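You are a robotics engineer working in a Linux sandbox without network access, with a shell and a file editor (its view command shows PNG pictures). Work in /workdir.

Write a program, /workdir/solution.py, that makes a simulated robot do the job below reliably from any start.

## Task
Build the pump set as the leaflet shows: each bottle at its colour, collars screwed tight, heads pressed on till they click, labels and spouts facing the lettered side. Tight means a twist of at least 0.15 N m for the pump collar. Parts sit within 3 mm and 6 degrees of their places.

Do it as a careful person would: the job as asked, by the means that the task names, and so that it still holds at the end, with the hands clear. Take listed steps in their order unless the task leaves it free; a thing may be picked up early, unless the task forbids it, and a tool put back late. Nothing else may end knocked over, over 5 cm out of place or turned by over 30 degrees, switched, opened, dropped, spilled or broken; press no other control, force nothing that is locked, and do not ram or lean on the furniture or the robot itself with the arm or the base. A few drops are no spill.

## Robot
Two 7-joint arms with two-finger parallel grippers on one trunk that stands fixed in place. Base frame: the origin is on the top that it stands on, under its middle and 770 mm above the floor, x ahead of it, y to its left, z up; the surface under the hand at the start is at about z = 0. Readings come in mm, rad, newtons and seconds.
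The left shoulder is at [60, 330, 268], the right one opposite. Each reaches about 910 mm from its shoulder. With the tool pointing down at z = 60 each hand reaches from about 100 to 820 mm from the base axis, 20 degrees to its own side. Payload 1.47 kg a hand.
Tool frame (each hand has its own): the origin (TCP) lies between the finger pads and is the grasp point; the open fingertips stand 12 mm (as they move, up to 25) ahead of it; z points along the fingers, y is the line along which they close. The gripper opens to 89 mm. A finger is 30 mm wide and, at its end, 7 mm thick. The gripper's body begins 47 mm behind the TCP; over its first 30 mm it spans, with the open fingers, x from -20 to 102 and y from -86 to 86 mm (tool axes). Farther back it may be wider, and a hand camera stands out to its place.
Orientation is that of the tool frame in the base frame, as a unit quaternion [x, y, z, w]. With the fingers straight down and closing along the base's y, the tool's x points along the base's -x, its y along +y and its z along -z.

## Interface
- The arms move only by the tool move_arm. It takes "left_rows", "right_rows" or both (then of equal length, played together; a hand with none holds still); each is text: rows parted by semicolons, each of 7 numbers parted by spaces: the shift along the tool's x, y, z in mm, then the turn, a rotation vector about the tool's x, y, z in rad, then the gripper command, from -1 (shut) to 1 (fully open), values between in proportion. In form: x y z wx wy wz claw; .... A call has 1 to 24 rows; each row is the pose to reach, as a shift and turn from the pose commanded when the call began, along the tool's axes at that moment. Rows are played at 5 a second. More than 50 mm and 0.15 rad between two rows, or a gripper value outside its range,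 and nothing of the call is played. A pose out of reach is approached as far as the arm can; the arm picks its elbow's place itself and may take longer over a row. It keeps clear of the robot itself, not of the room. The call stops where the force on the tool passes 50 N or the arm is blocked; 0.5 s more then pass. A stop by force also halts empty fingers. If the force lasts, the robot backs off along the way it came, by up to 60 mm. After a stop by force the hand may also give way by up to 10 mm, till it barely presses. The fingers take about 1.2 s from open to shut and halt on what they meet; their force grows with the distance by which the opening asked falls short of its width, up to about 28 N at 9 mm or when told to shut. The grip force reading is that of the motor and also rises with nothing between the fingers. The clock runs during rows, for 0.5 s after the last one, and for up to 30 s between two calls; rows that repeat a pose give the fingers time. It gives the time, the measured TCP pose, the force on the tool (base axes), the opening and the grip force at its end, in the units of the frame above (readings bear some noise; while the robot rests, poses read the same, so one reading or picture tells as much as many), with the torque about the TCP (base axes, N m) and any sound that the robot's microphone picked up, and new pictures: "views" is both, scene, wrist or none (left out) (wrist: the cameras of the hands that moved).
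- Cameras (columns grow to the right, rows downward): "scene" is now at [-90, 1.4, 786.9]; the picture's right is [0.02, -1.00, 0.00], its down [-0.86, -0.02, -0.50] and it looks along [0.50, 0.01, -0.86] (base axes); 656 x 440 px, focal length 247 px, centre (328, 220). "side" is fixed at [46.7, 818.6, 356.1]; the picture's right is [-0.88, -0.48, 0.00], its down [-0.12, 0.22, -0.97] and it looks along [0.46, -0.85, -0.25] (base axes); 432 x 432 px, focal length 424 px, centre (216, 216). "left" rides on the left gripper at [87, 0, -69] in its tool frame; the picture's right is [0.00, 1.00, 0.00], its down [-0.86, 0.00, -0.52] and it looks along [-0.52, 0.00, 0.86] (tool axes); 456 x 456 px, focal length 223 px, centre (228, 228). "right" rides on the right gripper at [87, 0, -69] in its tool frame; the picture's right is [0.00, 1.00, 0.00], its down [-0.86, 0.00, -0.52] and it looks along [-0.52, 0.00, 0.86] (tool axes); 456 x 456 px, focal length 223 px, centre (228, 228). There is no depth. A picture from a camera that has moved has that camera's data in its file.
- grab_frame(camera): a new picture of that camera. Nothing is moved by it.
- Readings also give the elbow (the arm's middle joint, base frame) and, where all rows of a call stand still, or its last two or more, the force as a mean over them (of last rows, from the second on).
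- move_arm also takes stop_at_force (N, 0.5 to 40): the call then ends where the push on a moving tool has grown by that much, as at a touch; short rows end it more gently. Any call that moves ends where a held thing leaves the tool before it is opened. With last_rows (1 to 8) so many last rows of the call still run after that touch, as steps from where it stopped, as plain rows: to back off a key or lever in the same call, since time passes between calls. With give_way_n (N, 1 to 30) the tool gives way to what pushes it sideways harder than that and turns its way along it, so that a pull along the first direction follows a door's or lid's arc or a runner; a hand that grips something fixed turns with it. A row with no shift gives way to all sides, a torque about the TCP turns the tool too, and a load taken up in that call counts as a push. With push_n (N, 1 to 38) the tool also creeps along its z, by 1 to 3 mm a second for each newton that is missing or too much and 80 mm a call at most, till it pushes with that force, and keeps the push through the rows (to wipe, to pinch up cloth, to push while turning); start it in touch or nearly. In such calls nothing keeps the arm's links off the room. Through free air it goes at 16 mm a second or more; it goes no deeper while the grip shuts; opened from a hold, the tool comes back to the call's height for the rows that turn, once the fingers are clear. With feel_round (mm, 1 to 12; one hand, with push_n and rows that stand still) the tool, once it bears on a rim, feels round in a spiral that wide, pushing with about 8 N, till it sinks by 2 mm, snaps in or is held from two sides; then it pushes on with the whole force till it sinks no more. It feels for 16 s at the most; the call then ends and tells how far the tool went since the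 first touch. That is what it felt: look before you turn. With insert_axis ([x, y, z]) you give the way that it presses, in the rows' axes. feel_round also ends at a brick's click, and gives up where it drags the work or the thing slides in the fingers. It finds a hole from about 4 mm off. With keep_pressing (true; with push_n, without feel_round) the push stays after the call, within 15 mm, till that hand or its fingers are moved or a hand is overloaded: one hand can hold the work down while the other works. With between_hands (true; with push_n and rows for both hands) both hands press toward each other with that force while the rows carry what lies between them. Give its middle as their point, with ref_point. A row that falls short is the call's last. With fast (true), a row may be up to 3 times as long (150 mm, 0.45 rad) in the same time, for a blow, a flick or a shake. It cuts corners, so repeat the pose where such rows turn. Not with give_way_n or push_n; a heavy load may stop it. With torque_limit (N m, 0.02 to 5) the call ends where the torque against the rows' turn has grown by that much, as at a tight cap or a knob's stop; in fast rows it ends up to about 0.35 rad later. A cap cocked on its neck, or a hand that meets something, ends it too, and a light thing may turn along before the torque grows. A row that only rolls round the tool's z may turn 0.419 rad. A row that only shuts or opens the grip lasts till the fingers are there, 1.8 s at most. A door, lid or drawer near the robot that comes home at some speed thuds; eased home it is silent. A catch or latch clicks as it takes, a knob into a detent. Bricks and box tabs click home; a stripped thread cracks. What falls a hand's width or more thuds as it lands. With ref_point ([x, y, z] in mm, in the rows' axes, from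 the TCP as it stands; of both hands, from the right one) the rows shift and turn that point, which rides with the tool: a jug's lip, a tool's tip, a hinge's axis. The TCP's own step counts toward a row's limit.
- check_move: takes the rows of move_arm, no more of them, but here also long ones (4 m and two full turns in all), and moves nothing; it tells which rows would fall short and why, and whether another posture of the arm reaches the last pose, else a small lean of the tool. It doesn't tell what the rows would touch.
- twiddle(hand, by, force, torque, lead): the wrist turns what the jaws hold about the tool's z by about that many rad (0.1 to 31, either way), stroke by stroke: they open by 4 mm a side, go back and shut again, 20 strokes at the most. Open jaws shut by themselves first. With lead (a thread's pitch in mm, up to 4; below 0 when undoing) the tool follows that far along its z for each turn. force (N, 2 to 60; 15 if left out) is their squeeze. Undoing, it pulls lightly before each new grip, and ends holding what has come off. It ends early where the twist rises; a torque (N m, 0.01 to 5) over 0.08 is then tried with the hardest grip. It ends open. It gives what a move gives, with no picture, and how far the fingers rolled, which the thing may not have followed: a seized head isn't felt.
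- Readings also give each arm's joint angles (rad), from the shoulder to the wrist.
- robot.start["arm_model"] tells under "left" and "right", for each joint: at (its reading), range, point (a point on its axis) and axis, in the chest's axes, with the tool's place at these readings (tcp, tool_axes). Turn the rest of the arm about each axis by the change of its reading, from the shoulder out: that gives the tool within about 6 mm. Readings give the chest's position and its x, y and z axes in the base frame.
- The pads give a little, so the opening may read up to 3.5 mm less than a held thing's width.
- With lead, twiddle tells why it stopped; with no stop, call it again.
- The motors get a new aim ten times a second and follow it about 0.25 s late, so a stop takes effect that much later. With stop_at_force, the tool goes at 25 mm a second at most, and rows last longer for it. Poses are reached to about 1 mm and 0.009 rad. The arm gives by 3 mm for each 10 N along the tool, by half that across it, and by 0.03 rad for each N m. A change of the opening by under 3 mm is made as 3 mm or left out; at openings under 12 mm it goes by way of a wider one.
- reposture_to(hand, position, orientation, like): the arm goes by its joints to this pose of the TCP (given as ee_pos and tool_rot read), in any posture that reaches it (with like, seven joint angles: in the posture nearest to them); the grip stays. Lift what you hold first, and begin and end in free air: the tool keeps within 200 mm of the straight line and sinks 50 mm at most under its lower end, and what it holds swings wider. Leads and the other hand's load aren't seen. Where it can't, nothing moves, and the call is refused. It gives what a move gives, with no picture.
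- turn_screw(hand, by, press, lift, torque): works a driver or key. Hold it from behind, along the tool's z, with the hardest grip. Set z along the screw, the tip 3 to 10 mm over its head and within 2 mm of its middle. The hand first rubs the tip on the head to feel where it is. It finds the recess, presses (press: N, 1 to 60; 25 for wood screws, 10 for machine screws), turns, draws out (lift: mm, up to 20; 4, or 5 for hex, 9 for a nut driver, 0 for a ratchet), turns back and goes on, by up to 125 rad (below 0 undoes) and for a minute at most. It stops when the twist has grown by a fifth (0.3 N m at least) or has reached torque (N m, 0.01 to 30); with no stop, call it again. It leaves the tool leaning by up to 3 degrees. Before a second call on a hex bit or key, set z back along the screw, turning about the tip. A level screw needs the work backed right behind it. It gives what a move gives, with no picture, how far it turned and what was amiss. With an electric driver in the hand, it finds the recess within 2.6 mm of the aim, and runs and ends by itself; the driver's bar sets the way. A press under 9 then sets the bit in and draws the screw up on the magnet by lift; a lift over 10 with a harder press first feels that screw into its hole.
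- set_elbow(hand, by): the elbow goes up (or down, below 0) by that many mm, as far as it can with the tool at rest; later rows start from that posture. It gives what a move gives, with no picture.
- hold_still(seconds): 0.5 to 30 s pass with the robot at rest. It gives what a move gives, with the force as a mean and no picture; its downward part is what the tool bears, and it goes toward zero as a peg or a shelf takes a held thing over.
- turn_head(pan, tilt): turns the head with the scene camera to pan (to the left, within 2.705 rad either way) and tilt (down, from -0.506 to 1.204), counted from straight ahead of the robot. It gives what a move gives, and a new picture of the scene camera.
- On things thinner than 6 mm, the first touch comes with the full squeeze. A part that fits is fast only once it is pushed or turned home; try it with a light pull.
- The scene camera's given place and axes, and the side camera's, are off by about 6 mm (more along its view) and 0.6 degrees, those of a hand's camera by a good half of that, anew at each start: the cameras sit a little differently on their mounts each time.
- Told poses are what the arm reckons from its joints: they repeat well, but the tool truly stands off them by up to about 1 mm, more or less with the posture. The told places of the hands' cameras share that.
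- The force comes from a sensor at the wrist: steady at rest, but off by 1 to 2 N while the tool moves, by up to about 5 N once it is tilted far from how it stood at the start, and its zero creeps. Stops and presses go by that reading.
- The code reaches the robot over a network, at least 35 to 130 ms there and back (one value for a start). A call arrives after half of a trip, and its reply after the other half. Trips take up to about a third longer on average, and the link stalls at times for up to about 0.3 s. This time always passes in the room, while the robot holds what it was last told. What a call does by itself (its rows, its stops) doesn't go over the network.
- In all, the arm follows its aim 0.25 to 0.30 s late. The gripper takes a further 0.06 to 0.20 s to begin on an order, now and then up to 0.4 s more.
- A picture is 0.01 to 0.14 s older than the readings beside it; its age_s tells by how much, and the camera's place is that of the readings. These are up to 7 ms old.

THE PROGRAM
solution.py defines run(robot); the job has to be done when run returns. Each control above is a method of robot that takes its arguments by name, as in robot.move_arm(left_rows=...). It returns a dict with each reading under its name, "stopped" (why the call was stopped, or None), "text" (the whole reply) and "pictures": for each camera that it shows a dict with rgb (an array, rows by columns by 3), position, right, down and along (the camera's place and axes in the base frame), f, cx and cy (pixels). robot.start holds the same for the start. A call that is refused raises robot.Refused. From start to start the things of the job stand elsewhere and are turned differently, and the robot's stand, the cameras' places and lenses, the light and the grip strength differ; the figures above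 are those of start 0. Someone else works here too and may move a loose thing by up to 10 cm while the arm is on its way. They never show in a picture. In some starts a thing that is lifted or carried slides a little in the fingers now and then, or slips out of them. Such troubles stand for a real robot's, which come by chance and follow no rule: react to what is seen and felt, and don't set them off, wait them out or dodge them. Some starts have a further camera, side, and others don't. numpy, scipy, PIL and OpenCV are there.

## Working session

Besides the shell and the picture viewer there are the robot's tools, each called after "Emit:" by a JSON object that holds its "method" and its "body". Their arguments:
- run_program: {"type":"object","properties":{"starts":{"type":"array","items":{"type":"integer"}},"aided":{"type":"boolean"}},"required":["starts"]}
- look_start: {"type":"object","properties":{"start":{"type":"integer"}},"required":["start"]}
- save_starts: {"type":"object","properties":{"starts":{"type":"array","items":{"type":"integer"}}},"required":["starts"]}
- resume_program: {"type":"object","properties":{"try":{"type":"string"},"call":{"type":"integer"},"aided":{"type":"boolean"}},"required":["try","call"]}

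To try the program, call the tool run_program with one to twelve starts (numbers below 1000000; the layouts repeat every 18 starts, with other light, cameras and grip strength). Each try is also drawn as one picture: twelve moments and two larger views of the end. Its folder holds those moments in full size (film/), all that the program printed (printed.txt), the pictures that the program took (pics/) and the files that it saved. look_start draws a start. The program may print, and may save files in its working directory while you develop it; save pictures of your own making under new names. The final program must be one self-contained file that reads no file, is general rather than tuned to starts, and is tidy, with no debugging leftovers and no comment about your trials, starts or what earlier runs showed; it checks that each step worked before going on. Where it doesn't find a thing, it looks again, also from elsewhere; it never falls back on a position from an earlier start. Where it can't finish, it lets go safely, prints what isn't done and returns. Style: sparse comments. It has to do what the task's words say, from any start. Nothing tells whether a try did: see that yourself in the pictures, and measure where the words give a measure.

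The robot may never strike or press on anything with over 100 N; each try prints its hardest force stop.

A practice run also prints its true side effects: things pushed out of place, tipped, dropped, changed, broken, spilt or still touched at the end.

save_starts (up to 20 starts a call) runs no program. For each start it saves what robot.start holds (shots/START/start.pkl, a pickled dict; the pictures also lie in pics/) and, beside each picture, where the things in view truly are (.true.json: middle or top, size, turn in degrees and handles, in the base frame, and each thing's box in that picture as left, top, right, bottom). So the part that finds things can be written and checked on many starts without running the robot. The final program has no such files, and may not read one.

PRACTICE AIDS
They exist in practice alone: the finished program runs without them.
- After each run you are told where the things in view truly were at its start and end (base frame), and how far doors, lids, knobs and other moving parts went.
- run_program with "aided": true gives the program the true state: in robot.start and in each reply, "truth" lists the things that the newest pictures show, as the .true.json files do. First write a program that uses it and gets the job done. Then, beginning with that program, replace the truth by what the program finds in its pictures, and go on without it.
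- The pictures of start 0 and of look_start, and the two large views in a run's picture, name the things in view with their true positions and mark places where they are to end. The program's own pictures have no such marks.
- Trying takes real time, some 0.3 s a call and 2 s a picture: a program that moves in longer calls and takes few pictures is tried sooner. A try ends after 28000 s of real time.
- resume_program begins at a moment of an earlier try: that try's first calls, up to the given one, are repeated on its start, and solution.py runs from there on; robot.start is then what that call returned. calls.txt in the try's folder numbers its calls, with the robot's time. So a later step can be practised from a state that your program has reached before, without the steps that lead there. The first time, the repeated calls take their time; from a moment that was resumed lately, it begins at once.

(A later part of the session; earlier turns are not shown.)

```bash
cd /workdir; cat mk.sh; wc -l src/*; cat src/50_arm.py
```

```text
#!/bin/sh
# mk.sh [dev "faults" [RUN CALL]]
cd /workdir
if [ "$1" = dev ]; then { cat src/*.py; echo "FAULTS = dict($2)"; [ -n "$3" ] && python3 dev/snap.py $3 $4; cat dev/wrap.py; } > solution.py; else cat src/*.py > solution.py; fi
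python3 -c "import ast;ast.parse(open('solution.py').read())" && wc -l solution.py
  150 src/10_geom.py
   89 src/20_shapes.py
  209 src/30_fit.py
  204 src/40_find.py
  122 src/45_kinds.py
  361 src/50_arm.py
  228 src/60_world.py
  572 src/70_job.py
 1935 total


# ---------------------------------------------------------------- arms

CRUISE = 200.0


class Setback(Exception):
    """A step that did not work out; it may be tried again."""


class Surprise(Setback):
    """Something isn't where it was thought to be; the table has to be looked over again."""


def turn_between(A, B):
    """The rotation vectors that turn each A into its B."""
    sine = np.cross(A, B, axis=1).sum(2) / 2
    size = np.maximum(np.linalg.norm(sine, axis=1), 1e-9)
    return sine * (np.arctan2(size, ((A * B).sum((1, 2)) - 1) / 2) / size)[:, None]


class Chain:
    """An arm's kinematics, for many postures at once."""

    def __init__(self, model, chest):
        self.at, (self.low, self.high) = np.array(model["at"]), np.array(model["range"]).T
        self.points, self.axes = np.array(model["point"]) + chest, unit(model["axis"])
        self.tool = frame(np.array(model["tcp"]) + chest, model["tool_axes"][2], model["tool_axes"][0])
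        self.skew = [np.cross(np.eye(3), axis) for axis in self.axes]

    def forward(self, q):
        T = np.tile(np.eye(4), (len(q), 1, 1))
        points, axes = np.zeros((2, len(q), 7, 3))
        for i, K in enumerate(self.skew):
            points[:, i] = T[:, :3, :3] @ self.points[i] + T[:, :3, 3]
            axes[:, i] = T[:, :3, :3] @ self.axes[i]
            a = (q[:, i] - self.at[i])[:, None, None]
            T[:, :3, :3] = T[:, :3, :3] @ (np.eye(3) + np.sin(a) * K + (1 - np.cos(a)) * (K @ K))
            T[:, :3, 3] = points[:, i] - T[:, :3, :3] @ self.points[i]
        return points, axes, T @ self.tool

    def solve(self, q, goal, rounds, tidy=0.0):
        """Postures near q that reach the goals, and by how much they miss. tidy lifts the elbow and eases the joints."""
        for left in range(rounds, -1, -1):
            points, axes, T = self.forward(q)
            turn = turn_between(T[:, :3, :3], goal[:, :3, :3])
            miss = np.hstack([(goal[:, :3, 3] - T[:, :3, 3]) / 300, turn])
            if not left:
                return q, 300 * np.linalg.norm(miss, axis=1)
            J = np.concatenate([np.cross(axes, T[:, None, :3, 3] - points) / 300, axes], 2)
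            wish = np.zeros_like(q)
            if tidy and left > 4:
                wish[:, :3] = np.cross(axes[:, :3], points[:, 3:4] - points[:, :3])[..., 2] / 400
                wish[:, 2] -= 0.25 * q[:, 2]
                wish += 1.5 * (np.maximum(self.low + 0.5 - q, 0) - np.maximum(q - self.high + 0.5, 0))
                wish *= tidy
            rest = miss - (wish[:, None] @ J)[:, 0]
            step = wish + (J @ np.linalg.solve(J.transpose(0, 2, 1) @ J + 1e-3 * np.eye(6), rest[..., None]))[..., 0]
            step /= np.maximum(np.abs(step).max(1, keepdims=True) / 0.4, 1)
            q = np.clip(q + step, self.low + 0.02, self.high - 0.02)

    def margin(self, q):
        return np.minimum(q - self.low, self.high - q).min(-1)


@functools.lru_cache(None)
def hand_skin(width):
    backs = finger_backs(width)
    return np.vstack([skin(finger_pads(width) + backs[::3], 4), skin(backs[1::3] + backs[2::3] + PALM + LENS, 10)])


def nearest(solids, X, within):
    """The distance from each point to the nearest of the solids, up to a limit."""
    flat = X.reshape(-1, 3)
    room, (x, y, z) = np.full(len(flat), float(within)), np.ascontiguousarray(flat.T)
    for pieces, T in solids:
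        for piece in pieces:
            if piece.facing is None:
                corners = apply(T, piece.points)
                low, high = corners.min(0) - within, corners.max(0) + within
                near = np.flatnonzero((z < high[2]) & (y > low[1]) & (y < high[1]) & (x > low[0]) & (x < high[0]))
                room[near] = np.minimum(room[near], piece.distance(apply(inv(T), flat[near])))
    return room.reshape(X.shape[:-1])


def upright(at, yaw):
    """The tool pointing down, with its camera toward yaw."""
    return pose(at, yaw * EZ) @ DOWN


def above(T, load=()):
    """The pose raised till wrist, hand and load are higher than all that stands on the table."""
    X = np.vstack([lathe((22, 26), (90, -50), (65, -270), n=12), box((106,), (-16, 16), (-64, -100)), *load])
    return shift(z=max(CRUISE - apply(T, X)[:, 2].min(), 0)) @ T


class Arm:
    def __init__(self, robot, name, state):
        self.robot, self.name, self.state = robot, name, state
        self.chain = Chain(state["arm_model"][name], np.array(state["chest position"], float))
        self.side = 1 if name == "left" else -1
        self.mount = Mount(CAMERA)
        self.opening, self.load, self.other, self.clicks = OPEN, None, None, 0
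        self.aim = self.T  # the commanded pose, which rows count from
        self.home = upright((200, 475 * self.side, 370), 0)
        seeds = np.array([(self.side * self.chain.axes[0, 2] * 0.85, -0.3, 0, 2.2, 0, 1.2, j7) for j7 in (-2, 0, 2)])
        q, miss = self.chain.solve(seeds, np.array([self.home] * 3), 45, tidy=0.5)
        self.rest = q[np.argmin(miss + np.abs(q[:, 6]))]

    @property
    def T(self):
        return pose(self.state[self.name + "_ee_pos"], Rotation.from_quat(self.state[self.name + "_tool_rot"]).as_rotvec())

    @property
    def q(self):
        return np.array(self.state[self.name + "_joint angles"], float)

    @property
    def width(self):
        return float(self.state[self.name + "_grip_width"])

    @property
    def aside(self):
        return gap(self.T, self.home) < 20

    @property
    def carried(self):
        return () if self.load is None else apply(self.load.T, self.load.kind.corners)

    def call(self, control, goal=None, **arguments):
        reply = getattr(self.robot, control)(**arguments)
        self.state.update(reply)
        self.clicks += bool(re.search("heard.*(snap|click)", reply["text"]))
        short = goal is None or reply["stopped"] or "out of reach" in reply["text"] or gap(goal, self.T) > 15
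        self.aim = self.T if short else goal
        if self.load and self.width < 4:
            name, self.load = self.load.kind.name, None
            raise Surprise("the %s slipped from the fingers" % name)
        return reply

    def look(self):
        picture = self.robot.grab_frame(camera=self.name)["pictures"][self.name]
        carrier = frame(picture["position"], picture["along"], picture["right"]) @ inv(CAMERA)
        carrier[:3, 3] = self.T[:3, 3]
        view = View(picture, self.mount, carrier, self.width)
        if self.load:
            view.cover(self.load.kind.pieces, carrier @ self.load.T, 4)
        return view

    def balls(self, q, width, load=()):
        """Spheres that enclose the arm (the first 11), the hand and what it holds."""
        points, _, T = self.chain.forward(q)
        chain = [(0, 3, t, r) for t, r in ((0.3, 72), (0.55, 70), (0.8, 70), (1, 80))]
        chain += [(3, 4, t, r) for t, r in ((0.22, 70), (0.42, 58), (0.62, 52), (0.82, 55), (1, 62))]
        chain += [(4, 6, 0.5, 56), (4, 6, 1, 46)]
        arm = np.stack([points[:, a] * (1 - t) + points[:, b] * t for a, b, t, _ in chain], 1)
        y, knee = width / 2 + 5, np.interp(width, (0, 89), (44, 72))
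        hand = [(88, 0, -82, 25), (55, 0, -112, 14), (-42, 0, -100, 28)]
        for s in (-1, 1):
            hand += [(0, 18 * s, -120, 42), (0, 20 * s, -72, 36), (0, knee * s, -55, 20),
                     (0, y * s, reach(width) - 14, 18), (0, (y + 6) * s, reach(width) - 40, 20)]
        hand = np.array(hand + [(*point, 5) for point in load], float)
        centres = np.concatenate([arm, hand[:, :3] @ T[:, :3, :3].transpose(0, 2, 1) + T[:, None, :3, 3]], 1)
        return centres, np.array([c[3] for c in chain] + list(hand[:, 3]), float)

    def room(self, q, solids, width, beside, load=(), aloft=False):
        """The room in each posture to the things, the feet and the other arm; aloft, the hand's room counts too."""
        centres, radii = self.balls(q, width, load)
        count = len(radii) if aloft else 11
        room = (nearest(solids, centres[:, 1:count], 140) - radii[1:count]).min(1)
        if aloft:
            room = np.minimum(room, (centres[:, 4:, 2] - radii[4:]).min(1) - CRUISE + 30)
        for arm, first, margin in ((self, 7, 0), (self.other, 0, 78)):
            offset = centres[:, first:] - arm.chain.points[0]
            offset[..., 2] = np.maximum(offset[..., 2], 0)
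            bulge = np.interp(centres[:, first:, 2], (130, 220), (48, 62)) + margin
            room = np.minimum(room, (np.linalg.norm(offset, axis=2) - bulge - radii[first:]).min(1))
        theirs, sizes = self.other.balls(beside[None], self.other.width)
        sizes[:4] += 50
        apart = np.linalg.norm(centres[:, :count, None] - theirs, axis=3) - radii[:count, None] - sizes
        return np.minimum(room, apart.min((1, 2)))

    def postures(self, paths, solids, width, load=(), roll=(0, 0), beside=None):
        """For each path of tool poses: the cost of the best posture that can follow it, and that posture above its start.

        roll is how far the tool must be free to turn about its z at the path's end; beside is the
        other arm's posture, if it isn't to be put aside.
        """
        if beside is None:
            beside = self.other.q if self.other.aside else self.other.rest
        paths = np.array([[above(path[0], load), *path] for path in paths])
        chain, shoulder = self.chain, self.chain.points[0]
        seeds = np.array([(0, -0.3, 0, 2.2, j5, j6, j7) for j7 in (-2, 0, 2)
                          for j5, j6 in ((0, 1.2), (1.4, 1), (-1.4, 1), (2.6, -1), (-2.6, -1))], float)
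        goals = np.repeat(paths[:, -1], len(seeds), 0)
        q = np.tile(seeds, (len(paths), 1))
        way = goals[:, :3, 3] - 200 * goals[:, :3, 2] - shoulder
        q[:, 0] = np.arctan2(way[:, 1], way[:, 0]) * chain.axes[0, 2]
        q, miss = chain.solve(q, goals, 45, tidy=0.5)
        alive = np.flatnonzero(miss < 1)
        costs, starts = np.full(len(goals), np.inf), q.copy()
        if len(alive):
            q = q[alive]
            _, axes, T = chain.forward(q)
            sense = (axes[:, 6] * T[:, :3, 2]).sum(1)
            margin = np.min([chain.margin(q + np.outer(sense * r, np.eye(7)[6])) for r in roll], 0)
            room, worst, bend = self.room(q, solids, width, beside), np.zeros(len(q)), q[:, 3]
            for k in range(paths.shape[1] - 1, 0, -1):
                for part in (0.34, 0.67, 1):
                    goal = np.array([blend(path[k], path[k - 1], part) for path in paths])[alive // len(seeds)]
                    q, miss = chain.solve(q, goal, 5)
                    margin, worst, bend = np.minimum(margin, chain.margin(q)), np.maximum(worst, miss), np.minimum(bend, q[:, 3])
                room = np.minimum(room, self.room(q, solids, width, beside, load, aloft=k == 1))
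            elbow = chain.forward(q)[0][:, 3, 2]
            cost = (0.12 * np.abs(q - self.q).max(1) + 5 * np.maximum(0.4 - margin, 0) + np.maximum(25 - room, 0) / 15
                    + np.maximum(540 - elbow, 0) / 100 + 1.0 * (np.abs(q[:, 4]) > 2) + 0.2 * np.abs(q[:, 2])
                    + 4 * np.maximum(1.3 - bend, 0))
            costs[alive] = np.where((worst < 1.5) & (margin > 0.1) & (room > 2) & (bend > 0.75), cost, np.inf)
            starts[alive] = q
        best = costs.reshape(len(paths), -1).argmin(1) + len(seeds) * np.arange(len(paths))
        return costs[best], starts[best]

    def route(self, goal, solids):
        """The legs, from posture to posture, of a way to the goal that stays high over the table."""
        start, chain = self.q, self.chain
        room = functools.partial(self.room, solids=solids, width=self.width, beside=self.other.q, load=self.carried, aloft=True)
        ends = room(np.array([start, goal]))

        def lack(stops):
            q = np.vstack([np.linspace(a, b, int(np.abs(a - b).max() / 0.05) + 2) for a, b in zip(stops, stops[1:])])
            need = np.minimum(ends[0] + 40 * np.abs(q - start).max(1), ends[1] + 40 * np.abs(q - goal).max(1))
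            return (np.minimum(need - 3, 20) - room(q)).max()

        def raised(q, level):
            T = chain.forward(q[None])[2][0]
            return chain.solve(q[None], (shift(z=max(level - T[2, 3], 0)) @ T)[None], 12)[0][0]

        def routes():
            random = np.random.default_rng(0)
            middle = (start + goal) / 2
            yield [start, goal]
            for level in (280, 340, 400):
                yield [start, raised(middle, level), goal]
                yield [start, raised(start, level), raised(middle, level), raised(goal, level), goal]
            for _ in range(200):
                level = random.uniform(250, 420)
                aside = np.clip(middle + random.normal(0, random.uniform(0.2, 0.9), 7), chain.low + 0.35, chain.high - 0.35)
                aside[1] = max(aside[1], -1.0)
                yield [start, raised(start, level), raised(aside, level), raised(goal, level), goal]

        least, best = np.inf, None
        for tried, stops in enumerate(routes()):
            least, best = min((least, best), (lack(stops), stops), key=lambda pair: pair[0])
            if least <= (0 if tried < 6 else 8):
                break
        if least > 18:
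            raise Setback("no free way for the %s arm" % self.name)
        for k in range(len(best) - 2, 0, -1):
            if lack(best[:k] + best[k + 1:]) <= max(least, 0):
                del best[k]
        return zip(best, best[1:])

    def rise(self):
        high = above(self.T, self.carried)
        if gap(high, self.T) > 5:
            self.move(high)

    def travel(self, goal, solids):
        """Rises, then swings to a posture."""
        for _ in range(3):
            self.rise()
            if np.abs(goal - self.q).max() < 0.01 or all(self.swing(*leg) for leg in self.route(goal, solids)):
                return
        raise Setback("the %s arm can't go its way" % self.name)

    def repose(self, goal):
        T = self.chain.forward(goal[None])[2][0]
        return self.call("reposture_to", T, hand=self.name, position=T[:3, 3].tolist(), like=goal.tolist(),
                         orientation=Rotation.from_matrix(T[:3, :3]).as_quat().tolist())["stopped"]

    def swing(self, start, goal):
        """Goes by the joints from one posture to another, and tells whether it got there.

        A swing that is wide, bows too far or is refused is made in halves, and a small rest by rows.
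        """
        way = self.chain.forward(np.linspace(start, goal, 15))[2]
        at = way[:, :3, 3]
        bow = np.linalg.norm(at - np.linspace(at[0], at[-1], 15), axis=1).max()
        if np.abs(goal - start)[:6].max() < 1.3 and bow < 170 and at[:, 2].min() > min(at[0, 2], at[-1, 2]) - 40:
            with contextlib.suppress(self.robot.Refused):
                if self.repose(goal) and gap(self.T, way[-1]) > 10:
                    with contextlib.suppress(self.robot.Refused):
                        self.repose(start)
                    raise Setback("the %s arm met something on its way" % self.name)
                return self.stray(goal) < 80
        if np.abs(goal - start).max() > 0.4:
            middle = (start + goal) / 2
            return self.swing(start, middle) and self.swing(middle, goal)
        self.move(way[-1])
        return gap(self.T, way[-1]) < 10 and self.stray(goal) < 160

    def stray(self, posture):
        """How far the joints are from where that posture has them, in mm."""
        here, there = self.chain.forward(np.array([self.q, posture]))[0]
        return np.linalg.norm(here - there, axis=1).max()

    def play(self, rows, goal=None, **options):
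        claw = np.clip(self.opening / 44.5 - 1, -1, 1) if self.opening < OPEN else 1
        text = ";".join(" ".join("%.4f" % v for v in (*row, claw)) for row in rows)
        return self.call("move_arm", goal, **{self.name + "_rows": text}, **options)

    def move(self, *goals, step=45.0, opening=None, **options):
        """Goes along straight lines through the poses; the reply tells how it ended."""
        if opening is not None:
            self.opening = opening
        poses = [self.aim]
        for goal in goals:
            last = poses[-1]
            n = max(1, int(np.ceil(max(gap(last, goal) / step, norm(rotvec(inv(last) @ goal)) / 0.14))))
            poses += [blend(last, goal, (i + 1) / n) for i in range(n)]
        for first in range(1, len(poses), 24):
            some = poses[first:first + 24]
            rows = [inv(poses[first - 1]) @ T for T in some]
            reply = self.play([(*row[:3, 3], *rotvec(row)) for row in rows], some[-1], **options)
            if reply["stopped"]:
                break
        return reply

    def reach(self, goal, **options):
        self.move(goal, **options)
        if gap(self.T, goal) > 4:
            raise Surprise("the %s hand doesn't get where it should" % self.name)

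    def grip(self, opening):
        self.move(self.aim, opening=opening)
        return self.width

    def press(self, depth, wiggle=0.0):
        """Presses down in short strokes till it clicks; tells whether what it pressed on gave way.

        The arm bends aside under load, so each stroke also leads it back.
        """
        start, clicks, idle = self.T, self.clicks, self.state[self.name + "_wrist_force"][2]
        for stroke in range(18):
            x, y, sunk = (start - self.T)[:3, 3]
            push = self.state[self.name + "_wrist_force"][2] - idle
            if self.clicks > clicks or sunk > depth or push > (8 if self.load and sunk < 0.9 else 25):
                break
            turn = wiggle * (1, -1, -1, 1)[stroke % 4]
            self.move(pose(self.aim[:3, 3] + (0.7 * x, 0.7 * y, -2), turn * EZ) @ pose(-self.aim[:3, 3]) @ self.aim)
        self.move(pose(self.T[:3, 3] - start[:3, 3]) @ start)
        return self.clicks > clicks or sunk >= 0.9

    def roll(self, sense, step, **options):
        """Turns the tool about its z as far as the wrist allows; returns why it was stopped, if it was."""
        _, axes, T = self.chain.forward(self.q[None])
        onward = sense * np.dot(axes[0, 6], T[0, :3, 2]) > 0
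        free = self.chain.high[6] - self.q[6] if onward else self.q[6] - self.chain.low[6]
        rows = [(0, 0, 0, 0, 0, sense * step * (i + 1)) for i in range(min(int((free - 0.3) / step), 22))]
        return self.play(rows, **options)["stopped"] if rows else None
```

```bash
cd /workdir; cat src/70_job.py | head -420
```

```text
# ---------------------------------------------------------------- the job

# Where each hand looks the table over from: x, y and the bearing of its camera in degrees.
LOOKOUTS = {"left": [(380, 90, -20), (270, 190, -140), (440, 340, 0), (330, 400, 100)],
            "right": [(320, -340, -100), (440, -280, 0), (260, -120, 140), (380, -20, 20)]}
HOPS = np.vstack([ring(1, 0, 6)[[0, 3, 1, 4, 2, 5]], ring(2, 0, 12)[np.arange(12) * 5 % 12]])
SLANT = 0.85
Way = collections.namedtuple("Way", "cost index arm posture")


def lean(tool):
    return np.pi - tilt(tool)


def offers(kind, giver, opening):
    """Costs and grasps from the top that another hand, at that pose in the part's frame, leaves room for; the best first."""
    hand, found = [(finger_pads(opening) + finger_backs(opening) + PALM + LENS, giver)], []
    for grasp in kind.grasps:
        if grasp.use is TAKE:
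            room = nearest(hand, np.vstack([apply(grasp.T @ shift(z=z), hand_skin(grasp.opening)) for z in (0, -30)]), 10).min()
            if room > 2.5:
                found.append((grasp.cost + np.interp(room, (2.5, 5, 10), (3, 1, 0)), grasp))
    return sorted(found, key=lambda offer: offer[0])


class Job:
    def __init__(self, robot):
        self.robot, state = robot, dict(robot.start)
        self.arms = left, right = Arm(robot, "left", state), Arm(robot, "right", state)
        left.other, right.other = right, left
        self.world = World()
        self.surveys, self.stale, self.begun, self.calibrated = 0, True, False, set()
        self.failed = []

    # ------------------------------------------------------------ getting there

    def ways(self, arms, paths, costs, width, but=None, load=(), count=10, lifts=(8, 45, 90), slant=SLANT, **options):
        """The paths of the tool that are free and within reach, with room for these lifts at their ends; the best first."""
        solids, X = self.world.solids(but), hand_skin(width)
        around = solids + [(FEET + TABLE, np.eye(4))]
        costs = np.array(costs, float) + [lean(path[-1]) for path in paths]
        for k, path in enumerate(paths):
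            if lean(path[-1]) > slant or nearest(around, apply(path[-1], X), 2).min() < 1.0:
                costs[k] = np.inf
                continue
            passed = [shift(z=z) @ path[-1] for z in lifts] + [blend(path[0], path[-1], part) for part in (0.35, 0.7)]
            passed += [shift(z=z) @ path[0] for z in (0, 55)]
            room = nearest(around, np.vstack([apply(T, X[::2]) for T in passed]), 12).min()
            costs[k] += np.inf if room < 2 else np.interp(room, (2, 5, 10), (4, 1.5, 0))
        found = []
        for arm in arms:
            own = costs + [2.0 * sum(name == arm.name and gap(T, path[-1]) < 8 and norm(rotvec(inv(T) @ path[-1])) < 0.5
                                     for name, T in self.failed) for path in paths]
            own += 0.4 * (not arm.other.aside) + max(-arm.side * paths[0][-1][1, 3], 0) / 400
            order = [k for k in np.argsort(own) if own[k] < np.inf]
            if norm(paths[0][-1][:2, 3] - arm.chain.points[0, :2]) < 820:
                for first in range(0, min(len(order), 3 * count), count):
                    some = order[first:first + count]
                    extra, postures = arm.postures([paths[k] for k in some], solids, width, load, **options)
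                    found += [Way(own[k] + c, k, arm, q) for k, c, q in zip(some, extra, postures) if c < np.inf]
                    if extra.min() < 2:
                        break
        return sorted(found, key=lambda way: way.cost)

    def park(self, arm):
        if not arm.aside:
            arm.travel(arm.rest, self.world.solids())

    def go(self, way):
        self.park(way.arm.other)
        way.arm.travel(way.posture, self.world.solids())

    def peek(self, arms, target, bearing, out, up, screens=()):
        """A picture of a point past the screens, taken from about that bearing; none if no hand can get there."""
        paths, costs = [], []
        for turn, rise, more in itertools.product((0, -0.45, 0.45, -0.9, 0.9), (0, 50, 100), (0, 80) if screens else [0]):
            T = upright(target + apply(spin(bearing + turn), (out + more, 0, up + rise)), bearing + turn)
            hidden = hidden_share(screens, (T @ CAMERA)[:3, 3], target)
            if hidden < 0.5:
                paths.append([T])
                costs.append(1.5 * abs(turn) + (rise + more) / 50 + 8 * hidden)
        for arm in arms if paths else ():
            width = arm.load.grasp.width if arm.load else arm.opening
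            ways = self.ways([arm], paths, costs, width, load=arm.carried, count=5, lifts=())
            for way in [way for way in ways if abs(way.posture[4]) < 2][:1]:
                with contextlib.suppress(Setback):
                    self.go(way)
                    arm.move(paths[way.index][0])
                    return [arm.look()]
        return []

    def nearest_first(self, point):
        """The free arms, the one that is handier for a point first."""
        return sorted((arm for arm in self.arms if not arm.load), key=lambda arm: 150 * arm.aside - arm.side * point[1])

    def circle(self, arms, target, up):
        away = target - arms[0].chain.points[0]
        views = []
        for turn in (-1.6, 0, 1.6, 3.1, 2.4, -2.4):
            if len(views) < 3:
                views += self.peek(arms, target, np.arctan2(away[1], away[0]) + turn, 0, up, self.world.fixtures())
        return views

    # ------------------------------------------------------------ looking

    def survey(self):
        """Looks the table over, each time from other places, and finds what is on it."""
        world, views = self.world, []
        aside = (0, 0, 0) if not self.surveys else np.random.default_rng(self.surveys).uniform(-1, 1, 3) * (40, 40, 0.5)
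        self.surveys += 1
        for arm in self.arms:
            own = []
            if not arm.load and arm.opening < OPEN:
                arm.rise()
                arm.grip(OPEN)
            for x, y, bearing in LOOKOUTS[arm.name]:
                own += self.peek([arm], np.array([x + aside[0], y + aside[1], 0]), np.radians(bearing) + aside[2], 0, 330)
            if own:
                balance(own)
            views += own
        world.find_fixtures(views)
        for arm in self.arms:
            if arm not in self.calibrated:
                views += self.calibrate(arm, views)
        world.track_caddy(views, (10, 6, 4, 2, 0))
        world.find_parts(views, [arm.load for arm in self.arms if arm.load], self.begun)
        for kind, k in world.due() if self.begun else ():
            top = apply(world.seat(kind, k), kind.points)[:, 2].max()
            target = apply(world.caddy, (PITCH * (k - 1), 0, top - 15))
            world.search_seat(kind, k, self.circle(self.nearest_first(target) or self.arms, target, 110))
        self.stale = False

    def calibrate(self, arm, views):
        world = self.world
        away = world.caddy[:3, 3] - arm.chain.points[0]
        near = [view for turn in (-2.1, 0, 2.1)
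                for view in self.peek([arm], world.caddy[:3, 3], np.arctan2(away[1], away[0]) + turn, 0, 150)]
        fit = len(near) > 1 and calibrate(near, [view for view in views if view.mount is arm.mount], world.caddy)
        if not fit or fit.support < 0.75:
            arm.mount.T = arm.mount.told.copy()
            raise Surprise("the caddy isn't where it was seen")
        world.caddy = fit.T
        self.calibrated.add(arm)
        return near

    def examine(self, part):
        """Makes sure how a loose part lies, and which face of a bottle has the label."""
        world, kind = self.world, part.kind
        arms, screens = self.nearest_first(part.centre), world.screens(part)
        if not part.sure:
            close = self.circle(arms, part.centre, 0.5 * kind.length + 70)
            views = (close + best_views(part.views, part.centre, 0.4 * kind.length, world.fixtures()))[:5]
            fit = len(views) > 1 and identify(kind, views, part.centre, screens, world.floors(part.centre))
            if not fit or fit.support < 0.5:
                world.refuted.append((kind, part.centre))
                raise Surprise("the %s isn't where it was seen" % kind.name)
            part.T, part.views, part.sure = level(kind, fit.T), close + part.views, True
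        if kind in BOTTLES:
            part.T, margin = face_label(kind.tint, part.T, part.views, screens)
            for side in (1, -1, 1):
                if margin < 0.2:
                    facing = -part.T[:3, 1] if abs(part.T[2, 1]) < 0.7 else side * part.T[:3, 0]
                    part.views = part.views + self.peek(arms, part.centre, np.arctan2(facing[1], facing[0]), 90, 110)
                    part.T, margin = face_label(kind.tint, part.T, part.views, screens)

    def check_load(self, arm):
        """Makes sure how the part sits in the fingers; returns the picture."""
        part, view = arm.load, arm.look()
        if abs(arm.width - part.grasp.width) > 5:
            self.put_down(arm)
            raise Surprise("the %s has turned in the fingers" % part.kind.name)
        part.follow_in_hand(view)
        if part.kind is HEADS and part.grasp.use is TAKE and abs(part.T[1, 2]) > 0.07:
            self.put_down(arm)
            raise Setback("the head sits crooked in the fingers")
        return view

    # ------------------------------------------------------------ fetching

    def ways_in(self, arm, kind, k, grasp, tool):
        """The ways to a part's place with the tool at that pose in the part's frame, and the part's turn for each."""
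        seat, turns = self.world.seat(kind, k), [spin(a) for a in angles(12 if kind.round else 1)]
        paths = [[shift(z=kind.entry + 10) @ seat @ turn @ tool, seat @ turn @ tool] for turn in turns]
        across = [0.5 * kind.round * abs((turn @ tool)[0, 0]) for turn in turns]
        ways = self.ways([arm], paths, across, grasp.opening, load=apply(inv(tool), kind.corners), count=6)
        return [(way, turns[way.index]) for way in ways]

    def plan(self, part, k):
        """The best way to take a part, so that one hand or the other can bring it to its place."""
        kind, screens = part.kind, self.world.screens(part)
        best, onward = (np.inf, None, None), {}
        known = ([] if self.world.roofed(part) else kind.grasps) + pinches(kind, part.T)
        for (use, opening), grasps in itertools.groupby(known, lambda grasp: (grasp.use, grasp.opening)):
            grasps = [grasp for grasp in grasps if grasp.cost < best[0] and lean(part.T @ grasp.T) < SLANT
                      and nearest([(kind.pieces, inv(grasp.T))], hand_skin(opening), 2).min() > 1]
            if not grasps:
                continue
            paths = [[part.T @ grasp.T @ grasp.back, part.T @ grasp.T] for grasp in grasps]
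            costs = [grasp.cost + 2 * (not in_sight(screens, (path[0] @ CAMERA)[:3, 3], apply(part.T, [grasp.pinch]))[0])
                     for grasp, path in zip(grasps, paths)]
            load = apply(inv(grasps[0].T), kind.corners) if use is TAKE else ()
            for way in self.ways(self.arms, paths, costs, opening, part, load, lifts=[4] if use is CLEAR else (8, 45, 90)):
                grasp, cost = grasps[way.index], way.cost
                if use is TAKE and cost + 0.3 < best[0]:
                    key = way.arm, (round(grasp.T[2, 0], 2), grasp.cost) if kind.round else way.index
                    if key not in onward:
                        onward[key] = min([w.cost for w, _ in self.ways_in(way.arm, kind, k, grasp, grasp.T)] + [np.inf])
                    cost += onward[key]
                elif use is GIVE and cost + 0.3 < best[0]:
                    cost += min([extra for extra, _ in offers(kind, grasp.T, grasp.opening)] + [np.inf])
                if cost + 0.3 < best[0]:
                    best = cost, way, grasp
        return best[1:]

    def fetch(self, kind, k):
        """Picks up a part of this kind; returns the arm that holds it."""
        parts = sorted((part for part in self.world.loose if part.kind is kind),
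                       key=lambda part: (sum(gap(T, part.T) < 60 for _, T in self.failed), not part.sure, tilt(part.T) > 0.1))
        for part in [part for part in parts if gap(part.T, self.world.seat(kind, k)) < 40] or parts:
            self.examine(part)
            way, grasp = self.plan(part, k)
            if way:
                self.failed.append((way.arm.name, part.T @ grasp.T))
                self.pick(part, way, grasp)
                self.failed.pop()
                return way.arm
        if parts:
            self.drag(parts[0])
        raise Surprise("no %s is %s" % (kind.name, "within reach" if parts else "in sight"))

    def drag(self, part):
        """Draws a low part that no hand can grip toward the open, with a fingertip on its top."""
        top = (*apply(part.T, (0, 0, part.kind.waist))[:2], apply(part.T, part.kind.corners)[:, 2].max())
        paths = [[pose(top, a * EZ) @ shift(-out) @ spin(-pitch, EY) @ DOWN @ shift(16, 0, -reach(0)) for out in (70, 0)]
                 for pitch in (0.5, 0.8, 0.95, 1.1) for a in angles(24)]
        costs = 3 - nearest(self.world.solids(part), np.array([path[0][:3, 3] for path in paths]), 60) / 20
        for way in self.ways(self.arms, paths, costs, 0, part, lifts=[10], slant=1.2)[:1] if top[2] < 60 else ():
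            arm, (start, touch) = way.arm, paths[way.index]
            self.go(way)
            arm.grip(0)
            arm.reach(shift(z=10) @ start)
            arm.reach(shift(z=10) @ touch, step=15, stop_at_force=5)
            arm.move(shift(z=-12) @ touch, step=1.5, stop_at_force=2.5)
            arm.move(shift(z=-0.5) @ arm.aim, shift(z=-0.5) @ start @ inv(touch) @ arm.aim, step=8, stop_at_force=12)
            arm.move(shift(z=10) @ arm.aim, shift(z=20) @ start)

    def pick(self, part, way, grasp):
        arm, world = way.arm, self.world
        self.go(way)
        world.track(part, [arm.look()], (5, 3, 2, 0))
        arm.reach(part.T @ grasp.T @ grasp.back, opening=grasp.opening)
        world.track(part, [arm.look()], (4, 3, 2, 1, 0))
        self.take(arm, part.kind, grasp, part.T)
        world.loose.remove(part)
        part.origin, part.grasp, part.T, arm.load, self.begun = part.T, grasp, inv(grasp.T), part, True
        if grasp.use is CLEAR:
            arm.move(shift(z=4) @ arm.aim, shift(z=4) @ arm.aim @ grasp.back, step=10)
        else:
            arm.move(shift(z=20) @ arm.aim, step=7)

    def take(self, arm, kind, grasp, T):
        """Feels its way to a part at that pose and grips it."""
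        goal = T @ grasp.T
        arm.move(goal @ shift(z=-28), step=10)
        arm.move(goal, step=6, stop_at_force=6)
        if gap(arm.T, goal) > 3 or not grasp.holds(arm.grip(0)):
            self.let_go(arm, grasp)
            raise Surprise("the %s wasn't taken" % kind.name)

    def let_go(self, arm, grasp):
        arm.load = None
        arm.grip(grasp.opening)
        arm.move(arm.aim @ shift(z=-15), arm.aim @ grasp.back, step=12)

    def hand_over(self, giver, k):
        """Passes a part that is held by its lower end to the other hand; returns that hand."""
        part, taker, solids = giver.load, giver.other, self.world.solids()
        kind, standoff = part.kind, shift(z=-70)
        meetings = [frame((330, 0, 320), (np.sin(swing), taker.side * np.cos(swing), rise), EX) @ spin(a)
                    @ pose(-part.grasp.pinch) for swing in (0, -0.6) for rise in (0, 0.9) for a in angles(8)]
        giving, postures = giver.postures([[M @ inv(part.T)] for M in meetings], solids, giver.width, giver.carried)
        meetings = [(giving[i], meetings[i], postures[i]) for i in np.argsort(giving)[:14] if giving[i] < np.inf]
        best = np.inf, None, None
        for cost, grasp in offers(kind, inv(part.T), part.grasp.opening)[:10] if meetings else ():
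            if cost + 2 < best[0]:
                cost += min([way.cost for way, _ in self.ways_in(taker, kind, k, grasp, grasp.T)] + [np.inf])
            if cost + 2 < best[0]:
                taking, _ = taker.postures([[M @ grasp.T @ standoff, M @ grasp.T] for _, M, _ in meetings], solids, grasp.opening,
                                           beside=giver.rest)
                best = min([best] + [(cost + c + own, grasp, q) for (c, _, q), own in zip(meetings, taking)],
                           key=lambda entry: entry[0])
        cost, grasp, posture = best
        if cost == np.inf:
            self.put_down(giver)
            raise Setback("the %s can't be passed on" % kind.name)
        self.go(Way(cost, 0, giver, posture))
        self.check_load(giver)
        goal = giver.T @ part.T @ grasp.T
        taker.grip(grasp.opening)
        costs, postures = taker.postures([[goal @ standoff, goal]], solids, grasp.opening, beside=giver.q)
        if costs[0] == np.inf:
            raise Setback("the other hand can't reach the %s" % kind.name)
        taker.travel(postures[0], solids)
        taker.reach(goal @ standoff)
        taker.move(goal @ shift(z=-28), step=10)
        taker.move(goal, step=6, stop_at_force=5)
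        if gap(taker.T, goal) > 3 or not grasp.holds(taker.grip(0)):
            self.let_go(taker, grasp)
            taker.move(taker.T @ grasp.back)
            raise Setback("the %s wasn't taken over" % kind.name)
        self.let_go(giver, part.grasp)
        part.grasp, part.T, taker.load = grasp, inv(grasp.T), part
        giver.move(giver.T @ shift(z=-30))
        return taker

    def put_down(self, arm):
        """Sets what the hand holds on a free spot of the table."""
        part, kind = arm.load, arm.load.kind
        lies = [kind.resting(turn @ pose(-kind.middle)) for turn in (np.eye(4), pose(turn=rotvec(part.origin)))]
        for spot in self.world.free_spots((330, 100 * arm.side, 0)):
            goals = [pose(spot + rise * EZ) @ spin(a) @ lie for rise in (0, 6, 12) for lie in lies for a in angles(8)]
            paths = [[shift(z=40) @ T @ inv(part.T), T @ inv(part.T)] for T in goals]
            ways = self.ways([arm], paths, np.repeat((0, 3, 6), 16), part.grasp.opening, load=arm.carried)
            if ways:
                break
        else:
            raise Setback("there is no place for the %s" % kind.name)
        self.go(ways[0])
        start, end = paths[ways[0].index]
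        arm.move(start)
        arm.move(shift(z=-3) @ end, step=5, stop_at_force=3)
        self.world.loose.append(Part(kind, kind.resting(arm.T @ part.T), [], False))
        self.let_go(arm, part.grasp)

    # ------------------------------------------------------------ building

    def aim(self, kind, k, view):
        """The pose that a part is to take, on the axis of what is there already."""
        world = self.world
        world.track_caddy([view])
        seat = world.seat(kind, k)
        if world.stacks[k]:
            under = world.stacks[k][-1]
            fit = world.on_seat(under, k, [view], slack=(0.7, 0.7, 0.2, 0.002, 0.002, 0.03))
            if fit.support > 0.5:
                seat[:2, 3] = fit.T[:2, 3]
        return seat

    def lower(self, arm, goal):
        """Lowers the load to its place; where it catches, it is lifted and tried a little aside. Tells whether it went in."""
        kind = arm.load.kind

        def left():
            return arm.T[2, 3] - goal[2, 3]

        arm.move(shift(z=-2.5) @ goal, step=5, stop_at_force=4)
        sunk = left() < kind.drop
        for hop in HOPS:
            if sunk and (kind is not HEADS or arm.press(left() + 3)):
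                return True
            caught, aside = left(), pose(kind.play * hop) @ goal
            arm.move(shift(z=2) @ arm.aim, shift(z=caught + 2) @ aside)
            arm.move(shift(z=caught - 3.6) @ aside, step=1.4, stop_at_force=3)
            sunk = left() < caught - 1.6 or left() < kind.drop < caught
            if sunk:
                arm.move(shift(z=-2.5) @ aside, step=5, stop_at_force=4)
                sunk = min(left(), caught - 7) < kind.drop
        return sunk and kind is not HEADS

    def insert(self, arm, k):
        part, world = arm.load, self.world
        kind = part.kind
        ways = self.ways_in(arm, kind, k, part.grasp, inv(part.T))
        if not ways or part.tries == 3:
            self.put_down(arm)
            raise Setback("the %s can't be brought to its place as it is held" % kind.name)
        way, turn = ways[0]
        part.tries += 1
        self.failed.append((arm.name, world.seat(kind, k) @ turn @ inv(part.T)))
        self.go(way)
        hover, clicks = shift(z=kind.entry + 9), arm.clicks
        for _ in range(4):
            goal = self.aim(kind, k, self.check_load(arm)) @ turn @ inv(part.T)
            there = gap(arm.T, hover @ goal) < 3
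            arm.reach(hover @ goal, step=30, stop_at_force=8)
            if there:
                break
        lodged, left = self.lower(arm, goal), arm.T[2, 3] - goal[2, 3]
        if not lodged:
            arm.move(shift(z=kind.entry + 9 - min(left, kind.entry)) @ arm.aim, step=10)
            raise Setback("the %s didn't go in" % kind.name)
        if kind is HEADS:
            world.snapped[k] = arm.clicks > clicks
        elif left > 2:
            arm.move(shift(z=-left - 2.5) @ arm.aim, step=5, stop_at_force=8)
        self.let_go(arm, part.grasp)
        world.stacks[k].append(kind)
        self.check_seat(kind, k, [arm.look()])
        self.failed.pop()

    def check_seat(self, kind, k, views):
        """Makes sure that the part stayed in its place; returns its pose."""
        world = self.world
        if views:
            world.track_caddy(views)
        seat, fit = world.seat(kind, k), world.on_seat(kind, k, views)
        if fit.support < 0.5 or gap(fit.T, seat) > 3:
            views = views + self.circle(self.nearest_first(seat[:3, 3]), apply(seat, kind.middle), 100)
            fit = world.near_seat(kind, k, views)
            if fit.support < 0.3 or not world.lodged(kind, k, fit.T, 4.5):
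                world.stacks[k].pop()
                world.snapped[k] = False
                if fit.support < 0.5:
                    raise Surprise("the %s isn't in its place" % kind.name)
                world.loose.append(Part(kind, fit.T, views, True))
                raise Setback("the %s sits too high" % kind.name)
        return fit.T
```

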